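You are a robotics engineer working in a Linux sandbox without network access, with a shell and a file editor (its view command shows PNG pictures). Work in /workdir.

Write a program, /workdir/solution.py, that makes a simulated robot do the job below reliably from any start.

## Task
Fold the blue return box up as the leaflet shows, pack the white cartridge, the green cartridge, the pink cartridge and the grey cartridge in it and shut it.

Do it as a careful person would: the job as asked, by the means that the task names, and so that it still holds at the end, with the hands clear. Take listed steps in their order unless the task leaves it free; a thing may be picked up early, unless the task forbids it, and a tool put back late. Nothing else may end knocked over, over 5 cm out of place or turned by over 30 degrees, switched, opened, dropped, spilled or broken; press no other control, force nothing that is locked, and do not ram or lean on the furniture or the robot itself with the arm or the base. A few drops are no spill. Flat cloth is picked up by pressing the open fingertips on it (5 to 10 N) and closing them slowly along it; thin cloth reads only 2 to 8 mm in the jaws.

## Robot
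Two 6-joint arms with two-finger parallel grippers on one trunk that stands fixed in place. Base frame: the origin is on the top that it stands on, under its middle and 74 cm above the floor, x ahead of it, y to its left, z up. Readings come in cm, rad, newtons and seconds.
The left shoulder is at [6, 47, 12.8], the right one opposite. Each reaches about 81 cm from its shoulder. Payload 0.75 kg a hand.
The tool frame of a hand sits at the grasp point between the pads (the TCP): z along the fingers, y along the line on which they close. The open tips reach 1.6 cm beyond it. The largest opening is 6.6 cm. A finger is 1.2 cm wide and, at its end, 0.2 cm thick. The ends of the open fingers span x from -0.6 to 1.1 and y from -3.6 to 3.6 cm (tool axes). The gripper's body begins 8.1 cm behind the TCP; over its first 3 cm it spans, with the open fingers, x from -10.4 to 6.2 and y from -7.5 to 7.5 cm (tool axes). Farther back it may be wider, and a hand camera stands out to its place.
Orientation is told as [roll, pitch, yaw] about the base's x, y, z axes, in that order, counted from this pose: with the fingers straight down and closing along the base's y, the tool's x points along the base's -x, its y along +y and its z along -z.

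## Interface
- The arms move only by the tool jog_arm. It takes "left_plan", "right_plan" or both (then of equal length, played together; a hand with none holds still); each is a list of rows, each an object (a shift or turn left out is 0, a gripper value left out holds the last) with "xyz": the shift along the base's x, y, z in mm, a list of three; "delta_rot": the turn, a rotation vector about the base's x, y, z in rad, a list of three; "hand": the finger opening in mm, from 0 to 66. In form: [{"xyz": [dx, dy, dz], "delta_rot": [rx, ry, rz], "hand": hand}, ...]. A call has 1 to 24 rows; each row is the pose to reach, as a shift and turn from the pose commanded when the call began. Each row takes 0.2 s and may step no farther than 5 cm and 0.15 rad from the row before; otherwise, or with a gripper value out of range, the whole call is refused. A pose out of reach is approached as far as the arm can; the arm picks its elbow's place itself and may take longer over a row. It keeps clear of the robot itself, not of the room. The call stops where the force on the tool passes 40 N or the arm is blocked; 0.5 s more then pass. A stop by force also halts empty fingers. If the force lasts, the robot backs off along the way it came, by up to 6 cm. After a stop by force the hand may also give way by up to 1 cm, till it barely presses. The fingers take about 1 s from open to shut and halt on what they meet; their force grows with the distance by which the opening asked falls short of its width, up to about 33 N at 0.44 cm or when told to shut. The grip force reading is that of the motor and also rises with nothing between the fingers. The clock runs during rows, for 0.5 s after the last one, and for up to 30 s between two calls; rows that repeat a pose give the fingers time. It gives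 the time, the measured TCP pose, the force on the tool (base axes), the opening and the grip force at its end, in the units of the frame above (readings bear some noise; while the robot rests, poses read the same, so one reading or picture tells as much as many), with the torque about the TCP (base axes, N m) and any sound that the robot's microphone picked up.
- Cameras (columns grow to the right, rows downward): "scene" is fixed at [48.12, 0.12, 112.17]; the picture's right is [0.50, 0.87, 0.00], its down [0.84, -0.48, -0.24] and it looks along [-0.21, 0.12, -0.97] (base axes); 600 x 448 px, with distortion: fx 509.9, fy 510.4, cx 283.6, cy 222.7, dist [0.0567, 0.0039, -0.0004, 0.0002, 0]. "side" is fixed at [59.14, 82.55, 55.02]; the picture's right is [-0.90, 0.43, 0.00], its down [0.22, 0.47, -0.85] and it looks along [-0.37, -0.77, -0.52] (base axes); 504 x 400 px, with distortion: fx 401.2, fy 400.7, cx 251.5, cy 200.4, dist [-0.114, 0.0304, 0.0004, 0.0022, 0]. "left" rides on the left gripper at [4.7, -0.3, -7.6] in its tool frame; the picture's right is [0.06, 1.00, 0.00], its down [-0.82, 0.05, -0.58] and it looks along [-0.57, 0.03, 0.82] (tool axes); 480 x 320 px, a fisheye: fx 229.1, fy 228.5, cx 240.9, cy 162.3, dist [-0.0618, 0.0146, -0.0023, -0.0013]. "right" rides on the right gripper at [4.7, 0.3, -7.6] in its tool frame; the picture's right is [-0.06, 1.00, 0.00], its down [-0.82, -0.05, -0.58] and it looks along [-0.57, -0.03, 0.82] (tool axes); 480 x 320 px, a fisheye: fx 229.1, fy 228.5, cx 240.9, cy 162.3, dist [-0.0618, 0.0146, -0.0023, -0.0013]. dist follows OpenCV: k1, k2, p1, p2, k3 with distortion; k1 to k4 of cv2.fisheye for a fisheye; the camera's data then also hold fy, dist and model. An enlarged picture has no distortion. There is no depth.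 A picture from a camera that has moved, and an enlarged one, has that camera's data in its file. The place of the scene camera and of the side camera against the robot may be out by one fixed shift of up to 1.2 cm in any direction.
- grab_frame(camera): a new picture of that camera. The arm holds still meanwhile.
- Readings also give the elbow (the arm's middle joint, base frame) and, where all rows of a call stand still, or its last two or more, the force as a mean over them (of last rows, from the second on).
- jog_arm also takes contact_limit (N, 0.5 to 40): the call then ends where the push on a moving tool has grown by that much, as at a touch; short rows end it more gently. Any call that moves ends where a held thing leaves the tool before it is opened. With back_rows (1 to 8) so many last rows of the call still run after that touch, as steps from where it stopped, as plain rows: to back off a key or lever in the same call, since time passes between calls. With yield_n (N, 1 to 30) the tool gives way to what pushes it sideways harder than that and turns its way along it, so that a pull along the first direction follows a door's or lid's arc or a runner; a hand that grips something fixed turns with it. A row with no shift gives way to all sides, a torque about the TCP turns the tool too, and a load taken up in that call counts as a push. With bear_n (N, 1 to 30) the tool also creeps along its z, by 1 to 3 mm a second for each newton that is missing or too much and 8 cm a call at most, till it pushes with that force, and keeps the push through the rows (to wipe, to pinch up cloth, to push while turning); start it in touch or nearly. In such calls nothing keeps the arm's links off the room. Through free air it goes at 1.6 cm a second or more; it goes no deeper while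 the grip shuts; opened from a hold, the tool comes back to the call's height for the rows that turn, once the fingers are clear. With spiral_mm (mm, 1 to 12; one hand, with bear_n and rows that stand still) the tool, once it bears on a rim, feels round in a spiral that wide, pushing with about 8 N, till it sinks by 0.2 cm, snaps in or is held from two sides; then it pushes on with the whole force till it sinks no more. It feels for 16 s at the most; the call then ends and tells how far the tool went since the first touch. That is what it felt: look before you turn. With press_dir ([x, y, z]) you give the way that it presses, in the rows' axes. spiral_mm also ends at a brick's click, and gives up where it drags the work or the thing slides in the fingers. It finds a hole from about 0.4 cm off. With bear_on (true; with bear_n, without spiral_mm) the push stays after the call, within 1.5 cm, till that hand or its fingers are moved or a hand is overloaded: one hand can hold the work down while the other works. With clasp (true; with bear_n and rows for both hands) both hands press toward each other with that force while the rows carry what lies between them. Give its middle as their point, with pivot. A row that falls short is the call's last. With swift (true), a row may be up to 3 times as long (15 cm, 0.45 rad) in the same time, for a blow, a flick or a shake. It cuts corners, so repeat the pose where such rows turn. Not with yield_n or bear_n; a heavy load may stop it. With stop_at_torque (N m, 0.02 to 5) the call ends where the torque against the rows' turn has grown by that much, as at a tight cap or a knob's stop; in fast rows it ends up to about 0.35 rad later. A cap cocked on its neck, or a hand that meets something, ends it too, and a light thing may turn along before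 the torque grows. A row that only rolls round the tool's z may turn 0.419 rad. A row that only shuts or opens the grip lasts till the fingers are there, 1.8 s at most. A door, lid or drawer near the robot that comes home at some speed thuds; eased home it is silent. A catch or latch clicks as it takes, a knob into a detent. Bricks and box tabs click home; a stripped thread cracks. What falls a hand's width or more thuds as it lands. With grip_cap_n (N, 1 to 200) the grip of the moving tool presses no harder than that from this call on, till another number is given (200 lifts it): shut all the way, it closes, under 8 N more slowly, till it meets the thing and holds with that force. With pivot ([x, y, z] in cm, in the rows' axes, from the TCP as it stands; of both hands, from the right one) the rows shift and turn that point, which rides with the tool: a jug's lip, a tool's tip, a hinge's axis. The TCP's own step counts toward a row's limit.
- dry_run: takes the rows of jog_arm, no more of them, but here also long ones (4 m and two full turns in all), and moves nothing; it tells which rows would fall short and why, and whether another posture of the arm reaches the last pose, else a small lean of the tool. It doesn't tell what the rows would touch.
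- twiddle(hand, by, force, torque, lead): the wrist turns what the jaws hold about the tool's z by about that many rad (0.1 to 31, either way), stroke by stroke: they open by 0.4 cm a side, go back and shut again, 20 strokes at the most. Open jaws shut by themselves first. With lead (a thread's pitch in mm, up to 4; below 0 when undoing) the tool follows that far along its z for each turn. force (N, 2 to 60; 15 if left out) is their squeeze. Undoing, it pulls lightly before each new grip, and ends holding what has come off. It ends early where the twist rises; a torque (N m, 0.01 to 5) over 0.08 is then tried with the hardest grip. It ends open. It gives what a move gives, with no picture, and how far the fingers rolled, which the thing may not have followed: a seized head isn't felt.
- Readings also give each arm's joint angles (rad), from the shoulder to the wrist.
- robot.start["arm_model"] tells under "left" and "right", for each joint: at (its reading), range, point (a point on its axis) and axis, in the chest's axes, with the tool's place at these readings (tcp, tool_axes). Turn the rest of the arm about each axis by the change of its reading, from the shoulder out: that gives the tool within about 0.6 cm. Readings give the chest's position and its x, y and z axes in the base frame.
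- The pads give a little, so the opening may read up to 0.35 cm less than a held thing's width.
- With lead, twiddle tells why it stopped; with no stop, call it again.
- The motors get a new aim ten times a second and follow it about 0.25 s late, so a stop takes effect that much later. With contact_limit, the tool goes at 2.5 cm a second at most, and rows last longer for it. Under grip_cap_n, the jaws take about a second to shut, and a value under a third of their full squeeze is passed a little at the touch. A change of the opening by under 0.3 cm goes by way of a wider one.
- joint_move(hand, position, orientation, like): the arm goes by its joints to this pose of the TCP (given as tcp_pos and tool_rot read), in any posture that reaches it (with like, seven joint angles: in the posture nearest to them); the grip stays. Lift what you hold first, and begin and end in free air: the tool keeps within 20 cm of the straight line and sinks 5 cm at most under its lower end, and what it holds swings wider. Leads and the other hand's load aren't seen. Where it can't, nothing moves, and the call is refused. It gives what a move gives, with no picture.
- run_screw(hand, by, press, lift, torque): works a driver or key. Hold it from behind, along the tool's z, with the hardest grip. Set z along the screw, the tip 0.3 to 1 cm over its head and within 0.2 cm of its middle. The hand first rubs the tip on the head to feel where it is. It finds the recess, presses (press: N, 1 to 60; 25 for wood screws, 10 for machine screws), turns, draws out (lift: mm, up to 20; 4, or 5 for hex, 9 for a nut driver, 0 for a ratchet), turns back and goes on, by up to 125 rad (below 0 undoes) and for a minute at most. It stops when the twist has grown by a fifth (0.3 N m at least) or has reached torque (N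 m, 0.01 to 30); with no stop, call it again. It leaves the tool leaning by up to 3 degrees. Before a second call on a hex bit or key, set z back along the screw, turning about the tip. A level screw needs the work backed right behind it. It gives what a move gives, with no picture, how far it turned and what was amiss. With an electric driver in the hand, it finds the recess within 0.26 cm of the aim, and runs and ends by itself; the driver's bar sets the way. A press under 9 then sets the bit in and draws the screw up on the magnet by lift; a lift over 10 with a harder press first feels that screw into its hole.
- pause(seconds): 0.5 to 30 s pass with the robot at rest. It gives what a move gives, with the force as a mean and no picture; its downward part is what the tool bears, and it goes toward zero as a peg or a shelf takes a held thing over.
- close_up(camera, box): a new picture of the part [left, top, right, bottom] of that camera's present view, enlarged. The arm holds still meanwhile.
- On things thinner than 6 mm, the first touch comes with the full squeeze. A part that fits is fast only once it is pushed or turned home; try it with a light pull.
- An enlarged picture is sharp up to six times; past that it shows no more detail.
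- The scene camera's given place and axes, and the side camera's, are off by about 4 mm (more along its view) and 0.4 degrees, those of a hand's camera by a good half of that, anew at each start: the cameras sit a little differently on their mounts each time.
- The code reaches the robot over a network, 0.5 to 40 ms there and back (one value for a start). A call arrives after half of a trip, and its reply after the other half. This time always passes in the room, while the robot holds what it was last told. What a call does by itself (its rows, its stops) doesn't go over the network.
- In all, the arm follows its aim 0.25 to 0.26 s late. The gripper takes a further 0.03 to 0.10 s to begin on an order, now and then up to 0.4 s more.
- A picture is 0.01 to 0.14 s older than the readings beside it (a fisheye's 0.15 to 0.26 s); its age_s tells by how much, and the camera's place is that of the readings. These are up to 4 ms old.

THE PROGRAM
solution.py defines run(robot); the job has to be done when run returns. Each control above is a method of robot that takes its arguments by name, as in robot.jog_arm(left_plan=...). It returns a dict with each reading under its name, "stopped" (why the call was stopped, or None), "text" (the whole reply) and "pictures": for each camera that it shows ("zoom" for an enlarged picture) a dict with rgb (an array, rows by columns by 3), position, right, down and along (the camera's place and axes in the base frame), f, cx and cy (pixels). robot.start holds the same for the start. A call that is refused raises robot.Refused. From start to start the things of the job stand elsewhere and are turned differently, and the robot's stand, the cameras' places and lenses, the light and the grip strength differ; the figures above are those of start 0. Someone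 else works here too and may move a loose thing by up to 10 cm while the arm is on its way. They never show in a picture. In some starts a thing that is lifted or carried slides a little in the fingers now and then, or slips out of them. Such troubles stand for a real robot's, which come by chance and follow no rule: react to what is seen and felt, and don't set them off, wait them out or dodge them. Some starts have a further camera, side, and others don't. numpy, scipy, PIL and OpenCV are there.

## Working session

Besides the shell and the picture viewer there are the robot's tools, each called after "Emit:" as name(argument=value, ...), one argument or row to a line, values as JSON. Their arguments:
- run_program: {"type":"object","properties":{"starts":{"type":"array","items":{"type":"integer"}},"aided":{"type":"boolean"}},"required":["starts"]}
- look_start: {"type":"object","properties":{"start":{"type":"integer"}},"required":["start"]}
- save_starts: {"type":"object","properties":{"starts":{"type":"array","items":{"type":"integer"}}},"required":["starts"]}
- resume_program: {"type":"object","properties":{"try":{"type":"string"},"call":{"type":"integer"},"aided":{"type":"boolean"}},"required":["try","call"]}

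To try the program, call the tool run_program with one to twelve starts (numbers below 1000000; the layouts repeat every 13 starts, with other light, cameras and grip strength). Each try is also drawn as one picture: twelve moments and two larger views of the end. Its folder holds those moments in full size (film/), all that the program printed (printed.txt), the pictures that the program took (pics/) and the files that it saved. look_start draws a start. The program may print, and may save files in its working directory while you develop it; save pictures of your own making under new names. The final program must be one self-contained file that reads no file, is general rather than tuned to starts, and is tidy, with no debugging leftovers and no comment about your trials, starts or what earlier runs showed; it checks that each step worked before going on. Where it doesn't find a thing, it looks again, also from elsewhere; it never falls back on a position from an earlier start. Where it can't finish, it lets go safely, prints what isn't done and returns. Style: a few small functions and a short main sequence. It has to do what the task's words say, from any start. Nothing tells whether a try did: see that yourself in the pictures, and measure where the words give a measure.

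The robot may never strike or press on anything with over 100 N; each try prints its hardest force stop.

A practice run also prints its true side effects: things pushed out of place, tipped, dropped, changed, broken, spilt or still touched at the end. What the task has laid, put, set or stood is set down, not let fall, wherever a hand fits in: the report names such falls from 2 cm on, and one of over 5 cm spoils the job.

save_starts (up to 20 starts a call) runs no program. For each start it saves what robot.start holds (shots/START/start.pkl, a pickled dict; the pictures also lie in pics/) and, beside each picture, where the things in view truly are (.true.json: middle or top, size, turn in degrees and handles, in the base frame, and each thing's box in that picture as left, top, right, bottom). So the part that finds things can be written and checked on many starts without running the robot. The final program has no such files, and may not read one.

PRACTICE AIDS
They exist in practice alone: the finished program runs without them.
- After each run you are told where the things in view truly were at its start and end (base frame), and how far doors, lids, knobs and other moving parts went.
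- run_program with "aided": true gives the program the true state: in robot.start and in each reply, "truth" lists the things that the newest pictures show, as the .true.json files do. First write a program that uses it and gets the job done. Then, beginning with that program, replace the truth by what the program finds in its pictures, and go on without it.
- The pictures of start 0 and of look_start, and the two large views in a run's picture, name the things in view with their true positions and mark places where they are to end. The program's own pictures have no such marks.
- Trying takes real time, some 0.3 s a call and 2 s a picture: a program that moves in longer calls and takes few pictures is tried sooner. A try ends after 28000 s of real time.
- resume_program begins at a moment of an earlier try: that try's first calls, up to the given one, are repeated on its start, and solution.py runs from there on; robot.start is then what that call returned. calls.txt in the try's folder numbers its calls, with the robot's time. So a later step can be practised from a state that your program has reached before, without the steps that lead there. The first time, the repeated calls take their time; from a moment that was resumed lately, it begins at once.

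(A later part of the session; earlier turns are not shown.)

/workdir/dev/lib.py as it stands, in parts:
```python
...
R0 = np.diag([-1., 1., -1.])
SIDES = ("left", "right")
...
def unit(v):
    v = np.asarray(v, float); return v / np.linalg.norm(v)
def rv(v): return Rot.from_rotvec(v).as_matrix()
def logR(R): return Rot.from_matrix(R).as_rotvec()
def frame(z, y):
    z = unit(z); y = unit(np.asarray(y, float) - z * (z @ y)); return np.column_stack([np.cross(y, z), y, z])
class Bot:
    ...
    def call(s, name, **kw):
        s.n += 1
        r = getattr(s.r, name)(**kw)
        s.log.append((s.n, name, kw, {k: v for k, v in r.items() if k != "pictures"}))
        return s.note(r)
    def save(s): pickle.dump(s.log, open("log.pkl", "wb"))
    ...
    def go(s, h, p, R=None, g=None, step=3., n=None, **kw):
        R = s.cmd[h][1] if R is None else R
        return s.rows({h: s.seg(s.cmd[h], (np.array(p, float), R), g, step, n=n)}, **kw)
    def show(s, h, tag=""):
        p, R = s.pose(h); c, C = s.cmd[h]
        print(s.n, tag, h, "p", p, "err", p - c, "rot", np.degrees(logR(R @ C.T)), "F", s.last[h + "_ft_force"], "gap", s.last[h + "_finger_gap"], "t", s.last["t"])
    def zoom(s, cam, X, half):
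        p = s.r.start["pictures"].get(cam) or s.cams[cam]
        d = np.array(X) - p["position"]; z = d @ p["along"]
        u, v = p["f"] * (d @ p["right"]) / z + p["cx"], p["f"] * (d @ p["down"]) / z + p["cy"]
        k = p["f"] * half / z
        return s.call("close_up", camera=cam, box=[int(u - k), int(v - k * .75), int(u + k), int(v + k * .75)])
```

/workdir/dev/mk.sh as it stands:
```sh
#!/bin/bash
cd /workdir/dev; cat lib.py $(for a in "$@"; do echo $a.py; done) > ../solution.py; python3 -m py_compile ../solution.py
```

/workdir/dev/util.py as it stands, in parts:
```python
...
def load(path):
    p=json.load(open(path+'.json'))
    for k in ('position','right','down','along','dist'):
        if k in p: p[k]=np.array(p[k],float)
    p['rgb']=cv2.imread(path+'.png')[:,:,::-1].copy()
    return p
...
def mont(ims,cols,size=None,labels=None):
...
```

```bash
cd /workdir; d=$(ls -d runs/*|tail -1); ls $d $d/pics; cat $d/printed.txt
```

```text
runs/003_start4:
calls.txt
film
film.png
log.pkl
pics
printed.txt
solution.py

runs/003_start4/pics:
000_left.json
000_left.png
000_right.json
000_right.png
000_scene.json
000_scene.png
000_side.json
000_side.png
003_right.json
003_right.png
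006_right.json
006_right.png
009_right.json
009_right.png
010_zoom.json
010_zoom.png
011_zoom.json
011_zoom.png
022_zoom.json
022_zoom.png
024_scene.json
024_scene.png
026_zoom.json
026_zoom.png
1  left p [30.42 44.84 29.33] err [ 0.42 -0.16 -0.67] rot [-0.17  0.92 -0.05] F [2.0, -0.5, -5.1] gap 6.59 t 1.4
2  right p [22.89 -7.06 19.91] err [ 0.02 -0.43 -0.09] rot [ 0.31  0.01 -0.53] F [-6.5, -14.0, -7.7] gap 6.6 t 4.9
t: 4.9
left_tcp_pos: [30.41, 44.91, 29.47]
left_tool_rot: [0.0, 0.019, -0.002]
left_ft_force: [2.7, -0.6, -4.9]
left_wrist_torque: [0.05, -0.33, 0.04]
left_finger_gap: 6.59
left_finger_force: 0.1
left_joint angles: [0.084, -0.342, 0.0, 1.698, 0.002, 1.805, 0.082]
left_elbow: [1.51, 47.38, 42.99]
right_tcp_pos: [22.89, -7.06, 19.91]
right_tool_rot: [0.002, -0.005, 1.23]
right_ft_force: [-6.5, -14.0, -7.7]
right_wrist_torque: [0.23, -0.15, 0.0]
right_finger_gap: 6.6
right_finger_force: 0.1
right_joint angles: [1.169, 0.253, 0.0, 1.333, 0.002, 1.55, -0.061]
right_elbow: [11.3, -34.68, 40.55]
right joints allow a turn about the tool's z of: [2.967, -2.967]
chest position: [0.0, -0.0, 12.79]
chest axes: [[1.0, 0.0, 0.0], [0.0, 1.0, 0.0], [0.0, 0.0, 1.0]]
[]
4  right p [22.96 -6.66 10.67] err [ 0.09 -0.03  0.67] rot [ 0.43 -0.15 -0.07] F [1.0, 2.7, 5.6] gap 6.6 t 6.2
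6  right p [22.93 -6.71  5.46] err [ 0.06 -0.08  0.46] rot [ 0.43 -0.15 -0.07] F [1.2, 3.2, 4.1] gap 0.61 t 7.2
7  right p [22.93 -6.7   5.35] err [ 0.06 -0.07  0.35] rot [ 0.43 -0.15 -0.07] F [2.0, 3.3, 4.6] gap 0.0 t 8.5
11  right p [22.92 -6.75  4.43] err [ 0.05 -0.12  0.43] rot [ 0.43 -0.15 -0.01] F [1.7, 2.8, 5.3] gap 0.0 t 9.8
12  right p [22.94 -6.63  3.53] err [ 0.07 -0.    0.53] rot [ 0.43 -0.15 -0.01] F [2.1, 2.9, 4.5] gap 0.0 t 10.9
13  right p [22.97 -6.59  3.  ] err [0.1  0.04 0.5 ] rot [ 0.43 -0.15 -0.01] F [1.5, 2.5, 5.5] gap 0.0 t 12.0
14  right p [22.95 -6.6   2.43] err [0.08 0.03 0.43] rot [ 0.43 -0.15 -0.01] F [1.9, 3.4, 5.3] gap 0.0 t 13.1
15  right p [22.92 -6.63  2.  ] err [ 0.05 -0.    0.5 ] rot [ 0.43 -0.15 -0.07] F [1.9, 3.0, 9.7] gap 0.0 t 14.3
16  right p [22.93 -6.59  1.99] err [0.06 0.04 0.99] rot [ 0.76 -0.26 -0.01] F [1.7, 3.4, 20.1] gap 0.0 t 15.4
17  right p [23.   -6.47  2.  ] err [0.13 0.16 1.5 ] rot [ 1.14 -0.39 -0.01] F [0.5, 1.2, 25.6] gap 0.0 t 16.5
18  right p [23.02 -6.42  2.  ] err [0.15 0.21 2.  ] rot [ 1.52 -0.52 -0.01] F [-0.7, -1.1, 32.2] gap 0.0 t 17.6
20  right p [25.21 -6.86  2.02] err [-1.44  1.07  2.02] rot [2.74 0.04 0.64] F [-14.3, -5.0, 24.8] gap 0.0 t 20.2
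{'name': 'blue return box', 'centre': [26.4, -1.9, 0.2], 'size': [21.6, 13.3, 0.3], 'yaw': 71.0, 'tilt': 0, 'foot_top_z': [0.0, 0.3]}
22  right p [26.4 -8.4  6.3] err [-0.25 -0.47 -1.7 ] rot [-1.87  1.07 -0.02] F [-0.5, -1.8, -8.0] gap 6.58 t 22.4
STOP 24 stopped in row 2 (right hand): the force on the tool changed by as much as was asked; the commanded pose now lies on the row's line, as far along as the tool got
24  right p [26.41 -8.38  6.34] err [0. 0. 0.] rot [0. 0. 0.] F [-1.9, -4.7, -1.4] gap 6.58 t 23.4
t: 23.4
left_tcp_pos: [30.32, 44.94, 29.74]
left_tool_rot: [-0.002, 0.012, 0.0]
left_ft_force: [-2.6, -2.0, -3.1]
left_wrist_torque: [0.06, -0.25, 0.04]
left_finger_gap: 6.59
left_finger_force: 0.1
left_joint angles: [0.082, -0.347, 0.0, 1.693, 0.002, 1.806, 0.082]
left_elbow: [1.32, 47.18, 42.93]
right_tcp_pos: [26.41, -8.38, 6.34]
right_tool_rot: [0.007, 0.035, 1.24]
right_ft_force: [-1.9, -4.7, -1.4]
right_wrist_torque: [0.25, -0.19, 0.04]
right_finger_gap: 6.58
right_finger_force: 0.0
right_joint angles: [1.084, 0.389, 0.0, 1.593, 0.002, 1.196, -0.157]
right_elbow: [13.87, -32.06, 38.29]
right joints allow a turn about the tool's z of: [3.142, -2.793]
chest position: [0.0, -0.0, 12.79]
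chest axes: [[1.0, 0.0, 0.0], [0.0, 1.0, 0.0], [0.0, 0.0, 1.0]]
stopped in row 2 (right hand): the force on the tool changed by as much as was asked; the commanded pose now lies on the row's line, as far along as the tool got
25  right p [26.41 -8.37  6.35] err [0.   0.01 0.01] rot [0. 0. 0.] F [-2.6, -4.3, -1.9] gap 6.58 t 24.6
26  right p [26.49 -8.25  5.15] err [ 0.08  0.13 -1.19] rot [ 0.72 -0.37 -0.05] F [1.9, 3.9, 5.5] gap 6.58 t 26.3
t: 26.3
left_tcp_pos: [30.32, 44.95, 29.75]
left_tool_rot: [-0.002, 0.012, 0.0]
left_ft_force: [-2.5, -1.0, -2.3]
left_mean force: [-2.51, -0.86, -2.66]
left_wrist_torque: [0.1, -0.22, 0.04]
left_finger_gap: 6.59
left_finger_force: 0.1
left_joint angles: [0.082, -0.347, 0.0, 1.693, 0.003, 1.808, 0.082]
left_elbow: [1.32, 47.18, 42.93]
right_tcp_pos: [26.49, -8.25, 5.15]
right_tool_rot: [0.005, 0.021, 1.239]
right_ft_force: [1.9, 3.9, 5.5]
right_mean force: [0.67, 1.83, 3.9]
right_wrist_torque: [-0.29, 0.1, 0.04]
right_finger_gap: 6.58
right_finger_force: 0.0
right_joint angles: [1.084, 0.401, 0.0, 1.616, 0.002, 1.147, -0.157]
right_elbow: [13.75, -31.83, 38.01]
right joints allow a turn about the tool's z of: [3.142, -2.793]
chest position: [0.0, -0.0, 12.79]
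chest axes: [[1.0, 0.0, 0.0], [0.0, 1.0, 0.0], [0.0, 0.0, 1.0]]
27  right p [26.33 -8.59 11.03] err [-0.08 -0.21 -3.31] rot [-1.59  0.85 -0.07] F [-0.5, -1.4, -6.8] gap 6.58 t 27.4
right hand would fall short: row 1 (row 1: the arm would meet the robot's body; short by 5.9 cm and 0.0 rad; no clear posture reaches the last pose from here)
```

```bash
cd /workdir; cat > dev/m.py <<'EOF'
#!/usr/bin/env python3
# m.py [run-prefix|last] cols size pattern...   -> view/a.png
import sys,glob,os,cv2
sys.path.insert(0,'/workdir/dev')
from util import mont
r=sys.argv[1]
d=sorted(glob.glob('/workdir/runs/*'),key=lambda s:int(os.path.basename(s).split('_')[0]))[-1] if r=='last' else glob.glob(f'/workdir/runs/{r}_*')[0]
cols,size=int(sys.argv[2]),int(sys.argv[3])
fs=[]
for p in sys.argv[4:]:
    fs+=sorted(glob.glob(f'{d}/{p}.png' if '/' in p else f'{d}/pics/{p}.png'))
cv2.imwrite(os.environ.get('O','/workdir/view/a.png'),mont([cv2.imread(f) for f in fs],cols,size or None,[os.path.basename(f)[:-4] for f in fs]))
print(d,len(fs))
EOF
chmod +x dev/m.py; dev/m.py last 3 0 '00[369]_right' '0[12]*'
```

```text
/workdir/runs/003_start4 8
```

View /workdir/view/a.png

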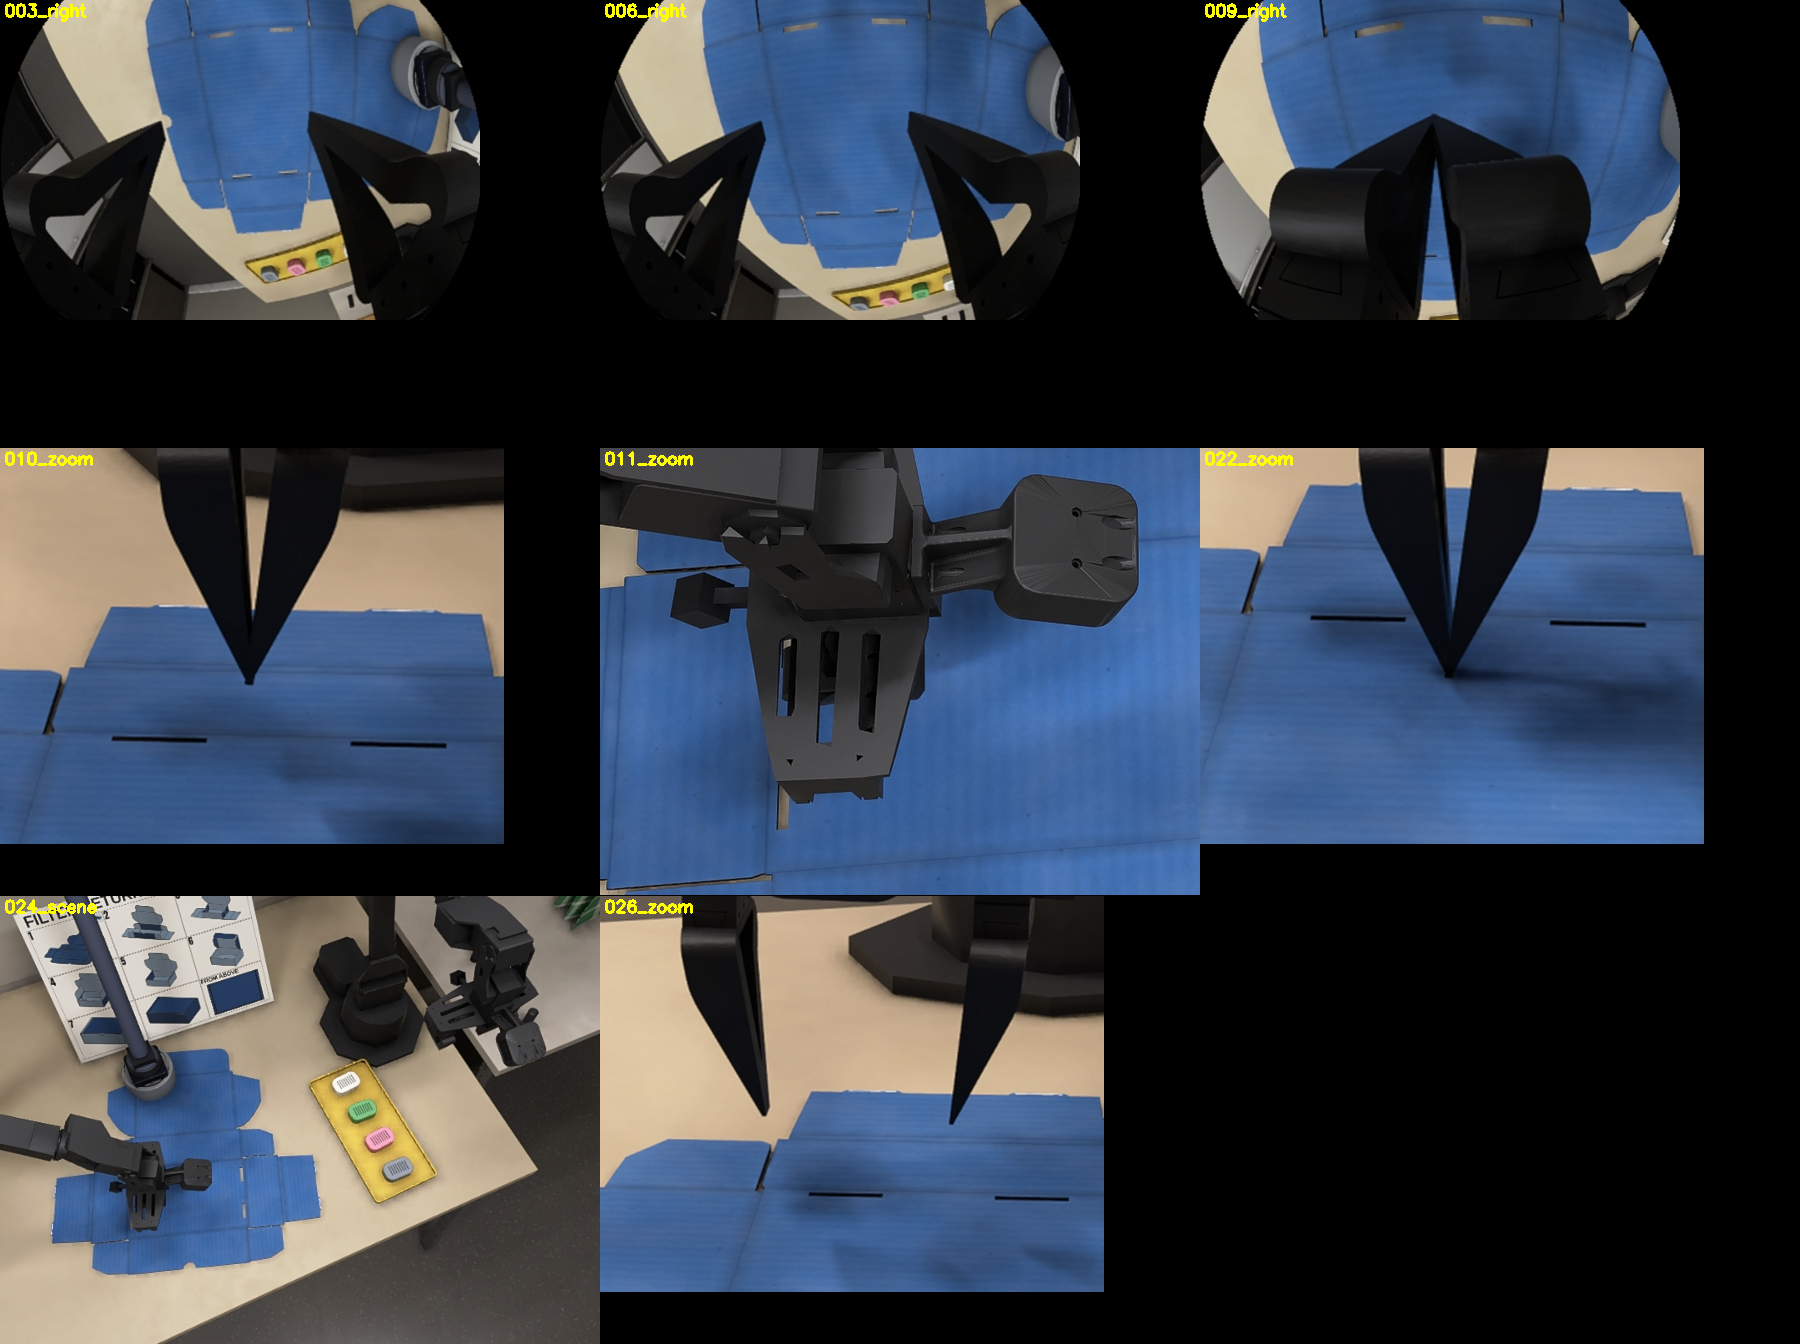

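```bash
cd /workdir
cat >> dev/lib.py <<'EOF'
def tipped(tip, R, off=(0, 0, 1.6)):
    return np.array(tip, float) - R @ np.array(off, float)
def boxframe(b):
    t = b.truth["box"]; c = np.array(t["centre"]); c[2] = 0; a = np.radians(t["yaw"])
    U = np.array([np.cos(a), np.sin(a), 0]); V = np.cross(Z, U)
    return (lambda u, v, z: c + u * U + v * V + z * Z), U, V
def angles(b, r):
    s = {t["name"].replace("blue return box ", ""): t["now"] for t in r.get("truth", []) if "now" in t}
    print("   ", {"".join(w[0] for w in k.split()) + k[-1]: round(v) for k, v in s.items() if abs(v) > .5}, [(t["centre"], t["yaw"], t["tilt"]) for t in r.get("truth", []) if t["name"] == "blue return box"])
EOF
cat > dev/e2.py <<'EOF'
def run(robot):
    b = Bot(robot); B, U, V = boxframe(b)
    L, Rr = "left", "right"
    RL = frame(-Z - .3 * U, -V)
    b.go(L, B(6, 0, 20), RL, g=0); b.go(L, tipped(B(6, 0, 2), RL)); b.go(L, tipped(B(6, 0, -.9), RL), n=5); b.show(L)
    h = Rr
    t = np.radians(35)
    R = frame(-Z * np.cos(t) + U * np.sin(t), V)       # closing along the hinge, wedge pointing in
    R = frame(-Z * np.cos(t) + U * np.sin(t), U + Z)   # closing across
    print("tool", R)
    b.go(h, tipped(B(-19, -10, 12), R), R, g=0); b.show(h)
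    b.go(h, tipped(B(-19, -10, 1), R)); b.go(h, tipped(B(-19, -10, -.8), R), n=4); b.show(h)
    def look():
        r = b.zoom("scene", B(-14, -8, 2), 13); angles(b, r)
    b.call("grab_frame", camera=h); look()
    for u in (-17.5, -16.5, -15.5, -14.5):
        b.go(h, tipped(B(u, -10, -.8), R), n=4); b.show(h); look()
    b.call("grab_frame", camera=h)
    for u, z in ((-14.5, .5), (-14.5, 1.5), (-14, 3), (-12, 4), (-10, 4)):
        b.go(h, tipped(B(u, -10, z), R), n=4); b.show(h); look()
    b.call("grab_frame", camera=h)
    b.go(h, tipped(B(-20, -10, 6), R), n=6); b.show(h); look()
    b.call("pause", seconds=10); look()
    b.save()
EOF
dev/mk.sh e2
```

```text
(no output)
```

Emit:
run_program(
  starts=[1],
  aided=true,
)

```text
start 1: the program ran to its end; ended at 37 s after 32 calls; force stops 3, the hardest at 41 N; side effects: filter box is still touched; picture: runs/004_start1/film.png
truly, at the start (base frame, cm): blue return box middle [24.1, -5.6, 0.2], turned 91.0 degrees; white cartridge middle [12.6, 25.0, 1.5], turned -71.0 degrees; blue return box inside top [23.7, -5.6, 0.3], turned 91.0 degrees; green cartridge middle [19.0, 26.8, 1.5], turned -77.0 degrees; pink cartridge middle [25.5, 28.7, 1.5], turned -71.0 degrees; grey cartridge middle [31.9, 30.5, 1.5], turned -77.0 degrees; blue return box left inner wall middle [24.7, -26.5, 0.2], turned to 0.0 degrees (shut 90.0, open 0.0); small filter tray middle [22.3, 27.8, 0.6], turned -74.0 degrees; blue return box left wall top middle [24.6, -23.0, 0.2], turned to 0.0 degrees (shut 90.0, open 0.0); blue return box left front ear middle [34.1, -18.8, 0.2], turned to -0.0 degrees (shut 90.0, open 0.0); blue return box left outer wall middle [24.5, -19.6, 0.2], turned to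 0.0 degrees (shut 90.0, open 0.0); blue return box right inner wall middle [23.6, 15.4, 0.2], turned to 0.0 degrees (shut 90.0, open 0.0); blue return box left back ear middle [14.8, -19.3, 0.2], turned to 0.0 degrees (shut 90.0, open 0.0); blue return box right wall top middle [23.7, 11.9, 0.2], turned to 0.0 degrees (shut 90.0, open 0.0); blue return box right front ear middle [33.5, 8.2, 0.2], turned to -0.0 degrees (shut 90.0, open 0.0)
truly, at the end (base frame, cm): blue return box middle [23.8, -4.4, 0.2], turned 94.0 degrees; white cartridge middle [12.6, 25.0, 1.5], turned -71.0 degrees; blue return box inside top [23.4, -4.4, 0.3], turned 94.0 degrees; green cartridge middle [19.0, 26.8, 1.5], turned -77.0 degrees; pink cartridge middle [25.5, 28.7, 1.5], turned -71.0 degrees; grey cartridge middle [31.9, 30.5, 1.5], turned -77.0 degrees; blue return box right outer wall middle [22.8, 9.6, 0.2], turned to -0.0 degrees (shut 90.0, open 0.0); blue return box front wall middle [33.6, -3.7, 0.2], turned to 0.0 degrees (shut 90.0, open 0.0); blue return box left front ear middle [34.5, -17.2, 0.2], turned to -0.0 degrees (shut 90.0, open 0.0); blue return box left inner wall middle [25.4, -25.3, 0.2], turned to 0.0 degrees (shut 90.0, open 0.0); blue return box back wall middle [14.0, -5.1, 0.2], turned to -0.0 degrees (shut 90.0, open 0.0); blue return box right front ear middle [32.5, 9.7, 0.2], turned to 0.0 degrees (shut 90.0, open 0.0); blue return box left wall top middle [25.1, -21.8, 0.2], turned to 0.0 degrees (shut 90.0, open 0.0); blue return box right wall top middle [22.6, 13.0, 0.2], turned to 0.0 degrees (shut 90.0, open 0.0); blue return box right back ear middle [13.2, 8.3, 0.2], turned to 0.0 degrees (shut 90.0, open 0.0); blue return box left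 outer wall middle [24.9, -18.4, 0.2], turned to -0.0 degrees (shut 90.0, open 0.0)
truly, parts that move: blue return box left inner wall turns from 90 (shut) to 0 (open) degrees: 0 at the start, 0 to 0 on the way, 0 at the end; blue return box left wall top turns from 90 (shut) to 0 (open) degrees: 0 at the start, 0 to 0 on the way, 0 at the end; blue return box left front ear turns from 90 (shut) to 0 (open) degrees: -0 at the start, -0 to -0 on the way, -0 at the end; blue return box left outer wall turns from 90 (shut) to 0 (open) degrees: 0 at the start, 0 to 0.1 on the way, -0 at the end; blue return box right inner wall turns from 90 (shut) to 0 (open) degrees: 0 at the start, 0 to 0 on the way, -0 at the end; blue return box left back ear turns from 90 (shut) to 0 (open) degrees: 0 at the start, 0 to 0 on the way, 0 at the end; blue return box right wall top turns from 90 (shut) to 0 (open) degrees: 0 at the start, 0 to 0 on the way, 0 at the end; blue return box right front ear turns from 90 (shut) to 0 (open) degrees: -0 at the start, -0 to -0 on the way, 0 at the end
 p [24.15  0.6   2.18] err [ 0.16 -0.26  1.55] rot [-1.8  -0.25  0.15] F [2.5, 0.0, 20.5] gap 0.02 t 7.0
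tool [[-1.   -0.01 -0.01]
 [-0.02  0.82  0.57]
 [ 0.    0.57 -0.82]]
4  right p [ 34.49 -25.48  13.81] err [ 0.04 -0.14  0.5 ] rot [-0.38 -0.81 -0.6 ] F [2.0, 0.2, 6.3] gap 0.01 t 9.2
6  right p [ 34.39 -25.24   1.25] err [-0.06  0.1   0.74] rot [ 0.25 -0.91 -0.31] F [-0.8, -2.3, 12.3] gap 0.01 t 11.9
    {} [([24.3, -6.0, 0.2], 91.0, 0)]
STOP 9 stopped in row 4 (right hand): the force on the tool passed its limit at 41 N (the readings are from after the stop); the commanded pose is now the measured one
9  right p [ 34.46 -24.98   1.41] err [0. 0. 0.] rot [0. 0. 0.] F [3.0, 1.5, 1.6] gap 0.01 t 13.5
    {} [([24.3, -6.0, 0.2], 91.0, 0)]
STOP 11 stopped in row 4 (right hand): the force on the tool passed its limit at 40 N (the readings are from after the stop); the commanded pose is now the measured one
11  right p [ 34.52 -24.63   1.35] err [0. 0. 0.] rot [0. 0. 0.] F [0.9, 0.9, 0.8] gap 0.01 t 14.9
    {} [([24.3, -6.0, 0.2], 91.0, 0)]
STOP 13 stopped in row 4 (right hand): the force on the tool passed its limit at 40 N (the readings are from after the stop); the commanded pose is now the measured one
13  right p [ 34.6  -23.67   1.35] err [0. 0. 0.] rot [0. 0. 0.] F [1.4, 3.6, -1.2] gap 0.01 t 16.3
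    {} [([24.3, -6.0, 0.2], 91.0, 0)]
15  right p [ 34.97 -21.75   1.36] err [ 0.6  -0.91  0.85] rot [ 0.5  -1.04 -0.78] F [-11.3, -22.3, 21.5] gap 0.04 t 17.7
    {} [([24.2, -4.8, 0.2], 95.0, 0)]
18  right p [ 34.71 -21.53   1.39] err [ 0.34 -0.69 -0.42] rot [-0.4   0.18 -1.1 ] F [1.0, -3.4, -3.9] gap 0.0 t 19.1
    {} [([24.0, -4.5, 0.2], 95.0, 0)]
20  right p [ 34.04 -21.32   1.86] err [-0.33 -0.48 -0.95] rot [-0.79  1.21 -0.24] F [-2.9, -0.5, -8.0] gap 0.0 t 20.5
    {} [([23.8, -4.4, 0.2], 94.0, 0)]
22  right p [ 34.07 -20.79   3.26] err [-0.29 -0.45 -1.05] rot [-0.78  1.33 -0.24] F [-2.7, -0.9, -9.1] gap 0.0 t 21.8
    {} [([23.8, -4.4, 0.2], 94.0, 0)]
24  right p [ 33.85 -18.75   4.28] err [-0.47 -0.41 -1.03] rot [-0.79  1.38 -0.01] F [-1.5, -1.0, -6.5] gap 0.0 t 23.2
    {} [([23.8, -4.4, 0.2], 94.0, 0)]
26  right p [ 34.09 -16.7    5.34] err [-0.2  -0.36  0.03] rot [-0.11  0.12 -0.  ] F [-8.0, -7.9, 1.0] gap 0.0 t 24.6
    {} [([23.8, -4.4, 0.2], 94.0, 0)]
29  right p [ 34.81 -26.18   6.86] err [ 0.35  0.16 -0.45] rot [-0.11  0.57 -0.12] F [11.5, 5.1, -4.0] gap 0.0 t 26.4
    {} [([23.8, -4.4, 0.2], 94.0, 0)]
    {} [([23.8, -4.4, 0.2], 94.0, 0)]
```

```bash
cd /workdir; d=$(ls -d runs/*|tail -1); head -12 $d/calls.txt; ls $d/pics/*.png | xargs -n1 basename | tr '\n' ' '; dev/m.py last 5 380 '*_right' '*zoom'
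```

```text
1 3.8 s jog_arm
2 5.5 s jog_arm
3 7.0 s jog_arm
4 9.2 s jog_arm
5 10.5 s jog_arm
6 11.9 s jog_arm
7 11.9 s grab_frame
8 11.9 s close_up
9 13.5 s jog_arm
10 13.5 s close_up
11 14.9 s jog_arm
12 14.9 s close_up
000_left.png 000_right.png 000_scene.png 000_side.png 009_right.png 010_zoom.png 012_zoom.png 014_zoom.png 017_zoom.png 019_zoom.png 020_right.png 022_zoom.png 024_zoom.png 027_zoom.png 029_zoom.png 031_zoom.png 032_right.png 034_zoom.png 037_zoom.png /workdir/runs/004_start1 16
```

View /workdir/view/a.png

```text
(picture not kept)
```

```bash
cd /workdir; cat > dev/kin.py <<'EOF'
class Kin:
    def __init__(s, model, chest):
        k = [0, 1, 3, 4, 5, 6]
        s.at = np.array(model["at"])[k]; s.lim = np.array(model["range"])[k]
        s.pt = np.array(model["point"])[k] + chest; s.ax = np.array([unit(a) for a in np.array(model["axis"])[k]])
        s.tcp = np.array(model["tcp"]) + chest
        u, _, vt = np.linalg.svd(np.array(model["tool_axes"]).T); s.R = u @ vt
    def fk(s, q, full=False):
        R = np.eye(3); t = np.zeros(3); P = []; A = []
        for p, a, d in zip(s.pt, s.ax, q - s.at):
            P.append(R @ p + t); A.append(R @ a)
            Q = rv(a * d); t = t + R @ (p - Q @ p); R = R @ Q
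        p = R @ s.tcp + t; P = np.array(P); A = np.array(A)
        J = np.vstack([np.cross(A, p - P).T, A.T])
        return (p, R @ s.R, J, P) if full else (p, R @ s.R, J)
    def ik(s, p, R, q, it=40):
        q = np.array(q, float); W = np.array([1, 1, 1, 20, 20, 20.])
        for _ in range(it):
            a, A, J = s.fk(q); e = np.r_[p - a, logR(R @ A.T)] * W
            if np.abs(e).max() < 1e-3: break
            Jw = J * W[:, None]; d = np.linalg.solve(Jw.T @ Jw + .05 * np.eye(6), Jw.T @ e)
            q = np.clip(q + d * min(1, .4 / np.abs(d).max()), s.lim[:, 0], s.lim[:, 1])
        return q, np.abs(e).max()
def joints(r, h): return np.array(r[h + "_joint angles"])[[0, 1, 3, 4, 5, 6]]
EOF
cat > dev/id1.py <<'EOF'
exec(open('/workdir/dev/lib.py').read()); exec(open('/workdir/dev/kin.py').read())
import sys
np.set_printoptions(precision=3, suppress=True, linewidth=200)
data={h:[] for h in SIDES}
for run,st in (('003_start4',4),('004_start1',1)):
    S=pickle.load(open(f'/workdir/shots/{st}/start.pkl','rb')); log=pickle.load(open(f'/workdir/runs/{run}/log.pkl','rb'))
    K={h:Kin(S['arm_model'][h],np.array([0,0,12.8])) for h in SIDES}
    pose=lambda r,h:(np.array(r[h+'_tcp_pos']),Rot.from_euler('xyz',r[h+'_tool_rot']).as_matrix()@R0)
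    cmd={h:pose(S,h) for h in SIDES}
    for n,name,kw,r in log:
        if name!='jog_arm': continue
        if 'contact_limit' in kw: break
        for h in SIDES:
            if h+'_plan' in kw:
                row=kw[h+'_plan'][-1]; cmd[h]=(cmd[h][0]+np.array(row['xyz'])/10, rv(row['delta_rot'])@cmd[h][1])
                if r['stopped']: cmd[h]=pose(r,h); continue
                q=joints(r,h); p,R,J=K[h].fk(q); pm,Rm=pose(r,h)
                qm,_=K[h].ik(pm,Rm,q); qc,_=K[h].ik(*cmd[h],q)
                J=J.copy(); J[:3]/=100
                tau=J.T@np.r_[r[h+'_ft_force'],r[h+'_wrist_torque']]
                print(n,h[0],'fk',(p-pm).round(2),'dq',(qm-qc)*1000//1,'tau',tau.round(2))
                data[h].append((qm-qc,tau))
for h in ('right',):
    D=np.array([d[0] for d in data[h]]);T=np.array([d[1] for d in data[h]])
    for j in range(6):
        A=np.c_[D[:,j],np.ones(len(D))]; c=np.linalg.lstsq(A,T[:,j],rcond=None)[0]; print(j,c,np.std(A@c-T[:,j]))
EOF
python3 dev/id1.py
```

```text
1 l fk [ 0.02 -0.   -0.01] dq [  1.  18.   7.   4. -11.   1.] tau [ 0.04  1.25  0.86  0.07 -0.76  0.04]
2 r fk [0.05 0.01 0.02] dq [ -6. -18.  28.   2. -16.   3.] tau [ 0.23  1.97  5.2   0.05  2.82 -0.  ]
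4 r fk [ 0.05 -0.01 -0.01] dq [ -3. -12.  -6.   0.   9.  -2.] tau [ 0.06 -2.26 -2.19  0.08 -0.33  0.  ]
6 r fk [-0.03  0.02 -0.03] dq [ -3. -13.   3.   0.   1.  -2.] tau [ 0.04 -1.83 -2.03  0.04 -0.48  0.02]
7 r fk [-0.02  0.02  0.02] dq [ -3. -12.   5.   0.  -2.  -2.] tau [-0.27 -2.01 -2.23 -0.08 -0.48  0.02]
11 r fk [-0.04 -0.    0.02] dq [ -3. -14.   6.   0.  -1.  -3.] tau [-0.15 -2.28 -2.21 -0.1  -0.35 -0.06]
12 r fk [-0.02 -0.02 -0.02] dq [ -2. -13.   0.   0.   3.  -2.] tau [-0.38 -1.98 -2.08 -0.14 -0.39  0.02]
13 r fk [-0.02  0.02 -0.01] dq [ -2. -11.  -2.   0.   3.  -3.] tau [-0.17 -2.39 -2.15 -0.05 -0.28 -0.01]
14 r fk [-0.    0.01 -0.01] dq [ -2. -11.   0.   0.   1.  -2.] tau [-0.18 -2.42 -2.44 -0.08 -0.48 -0.01]
15 r fk [ 0.   -0.01  0.02] dq [ -2. -13.   1.   0.   2.  -1.] tau [-0.28 -4.27 -3.4  -0.06 -0.37  0.02]
16 r fk [ 0.01 -0.03 -0.02] dq [ -2. -24.   1.   1.   8.  -2.] tau [-0.13 -8.64 -5.97 -0.03 -0.23  0.02]
17 r fk [0.   0.   0.03] dq [ -2. -33.  -4.   1.  14.  -3.] tau [  0.03 -10.69  -6.44   0.     0.33  -0.03]
18 r fk [-0.02 -0.04 -0.02] dq [ -3. -44.  -4.   2.  19.  -4.] tau [  0.14 -13.12  -7.05  -0.01   0.98  -0.04]
20 r fk [0.01 0.04 0.04] dq [ 30. -51.   8.  26.  -1.   4.] tau [ 4.78 -9.62 -2.48  1.83  2.24  0.01]
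22 r fk [-0.    0.01  0.05] dq [-1. 28. 16.  1. -8. -1.] tau [-0.11  3.31  2.42 -0.06  0.   -0.06]
1 l fk [ 0.06  0.05 -0.04] dq [-10. -20.  36.   8.  -8.  -2.] tau [ 0.26  1.48  4.92 -0.27  3.48 -0.01]
2 l fk [-0.   -0.04  0.06] dq [ -5.  -8.   6.  13.  -4. -14.] tau [ 0.81 -2.4  -2.48  0.26 -0.61 -0.09]
3 l fk [ 0.06  0.04 -0.05] dq [ -5. -33.   2.  13.   0. -10.] tau [-1.08 -9.66 -6.11  0.03 -0.74 -0.02]
4 r fk [-0.01 -0.02 -0.06] dq [  2. -19.  -1. -16.  -5.  21.] tau [-0.21 -1.92 -2.31  0.56 -0.15 -0.02]
5 r fk [ 0.03 -0.01  0.01] dq [  7. -29.  11.  -4. -10.  15.] tau [-0.57 -1.88 -2.24  0.43 -0.15 -0.05]
6 r fk [-0.03 -0.04 -0.03] dq [  5. -29.   9.   0.  -5.   9.] tau [-0.28 -3.81 -1.96  0.46  0.87 -0.04]
15 r fk [-0.    0.03  0.  ] dq [-32. -29.   8.  -7.   9. -10.] tau [-3.19 -5.31  2.9  -1.2   1.91 -0.07]
18 r fk [-0.05 -0.05 -0.09] dq [-19.   7.   6.   3.  -8.  -7.] tau [-1.47  1.31  1.01 -0.35 -0.81  0.08]
20 r fk [ 0.04 -0.    0.01] dq [-7. 18. 11.  0. -3. -6.] tau [ 0.39  3.07  2.93 -0.61 -0.04  0.05]
22 r fk [-0.05  0.03  0.  ] dq [-7. 21. 10.  2. -2. -8.] tau [ 0.26  3.45  3.27 -0.76 -0.06  0.02]
24 r fk [0.02 0.   0.05] dq [-4. 16. 14.  4.  0. -8.] tau [ 0.25  2.79  2.61 -0.52  0.43  0.04]
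26 r fk [ 0.02 -0.01  0.03] dq [ -6. -10.  11.  -2.   3.  -4.] tau [ 0.34  0.64  3.91 -0.68  1.83  0.07]
29 r fk [-0.03 -0.01 -0.04] dq [  1.  24. -14.   2.  -2.   0.] tau [-1.17  0.41 -3.6   0.82 -2.38  0.09]
0 [104.224   0.144] 0.6820742219600555
1 [179.998  -0.436] 2.3941615429168315
2 [298.032  -2.719] 2.119305710505933
3 [42.585 -0.068] 0.5077366078689001
4 [-1.328  0.185] 1.0968302427641916
5 [-1.81   0.003] 0.040628937243662046
```

```bash
cd /workdir
cat > dev/e3.py <<'EOF'
def run(robot):
    b = Bot(robot); B, U, V = boxframe(b)
    L, h = "left", "right"
    RL = frame(-Z - .35 * U + -.2 * V, -V)
    RL = frame(-Z - .4 * V, U)
    b.go(L, B(3, 2, 20), RL, g=6.6); b.go(L, tipped(B(3, 2, 2), RL)); b.go(L, tipped(B(3, 2, -1.2), RL), n=5); b.show(L)
    def look(X=None):
        r = b.zoom("scene", B(-3, -9, 2), 13); angles(b, r)
    t = np.radians(25)
    R = frame(-Z * np.cos(t) + V * np.sin(t), V + Z)
    off = (0.25, -3.3, 1.6)
    T = lambda u, v, z: tipped(B(u, v, z), R, off)
    b.go(h, T(-7, -15, 14), R, g=6.6); b.show(h)
    b.go(h, T(-7, -14.5, 1.5)); b.show(h)
    def bear(d, f, move, n):
        r = b.go(h, b.cmd[h][0] + move, n=n, bear_n=f, press_dir=list(d)); b.show(h, "bear"); print([l for l in r["text"].split("\n") if not l.startswith(("left", "right", "chest", "t:"))])
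        b.cmd[h] = b.pose(h); print("     tip", (b.pose(h)[0] + b.pose(h)[1] @ off - B(0, 0, 0)) @ np.c_[U, V, Z])
    bear(-Z, 2, 0 * Z, 12)
    b.call("grab_frame", camera=h); look()
    bear(-Z, 2, 2.2 * V, 12)
    b.call("grab_frame", camera=h); look()
    bear(V, 8, 0 * Z, 6)
    b.call("grab_frame", camera=h); look()
    bear(V, 8, 2.5 * Z, 10)
    b.call("grab_frame", camera=h); look()
    b.go(h, b.cmd[h][0] + 1.5 * Z + 2 * V, n=6); b.show(h); look()
    b.call("grab_frame", camera=h)
    b.go(h, b.cmd[h][0] + 2.5 * V, n=6); b.show(h); look()
    b.call("grab_frame", camera=h)
    b.go(h, b.cmd[h][0] - 7 * V, n=6); b.show(h); look()
    b.call("pause", seconds=10); look()
    b.save()
EOF
dev/mk.sh e3
```

```text
(no output)
```

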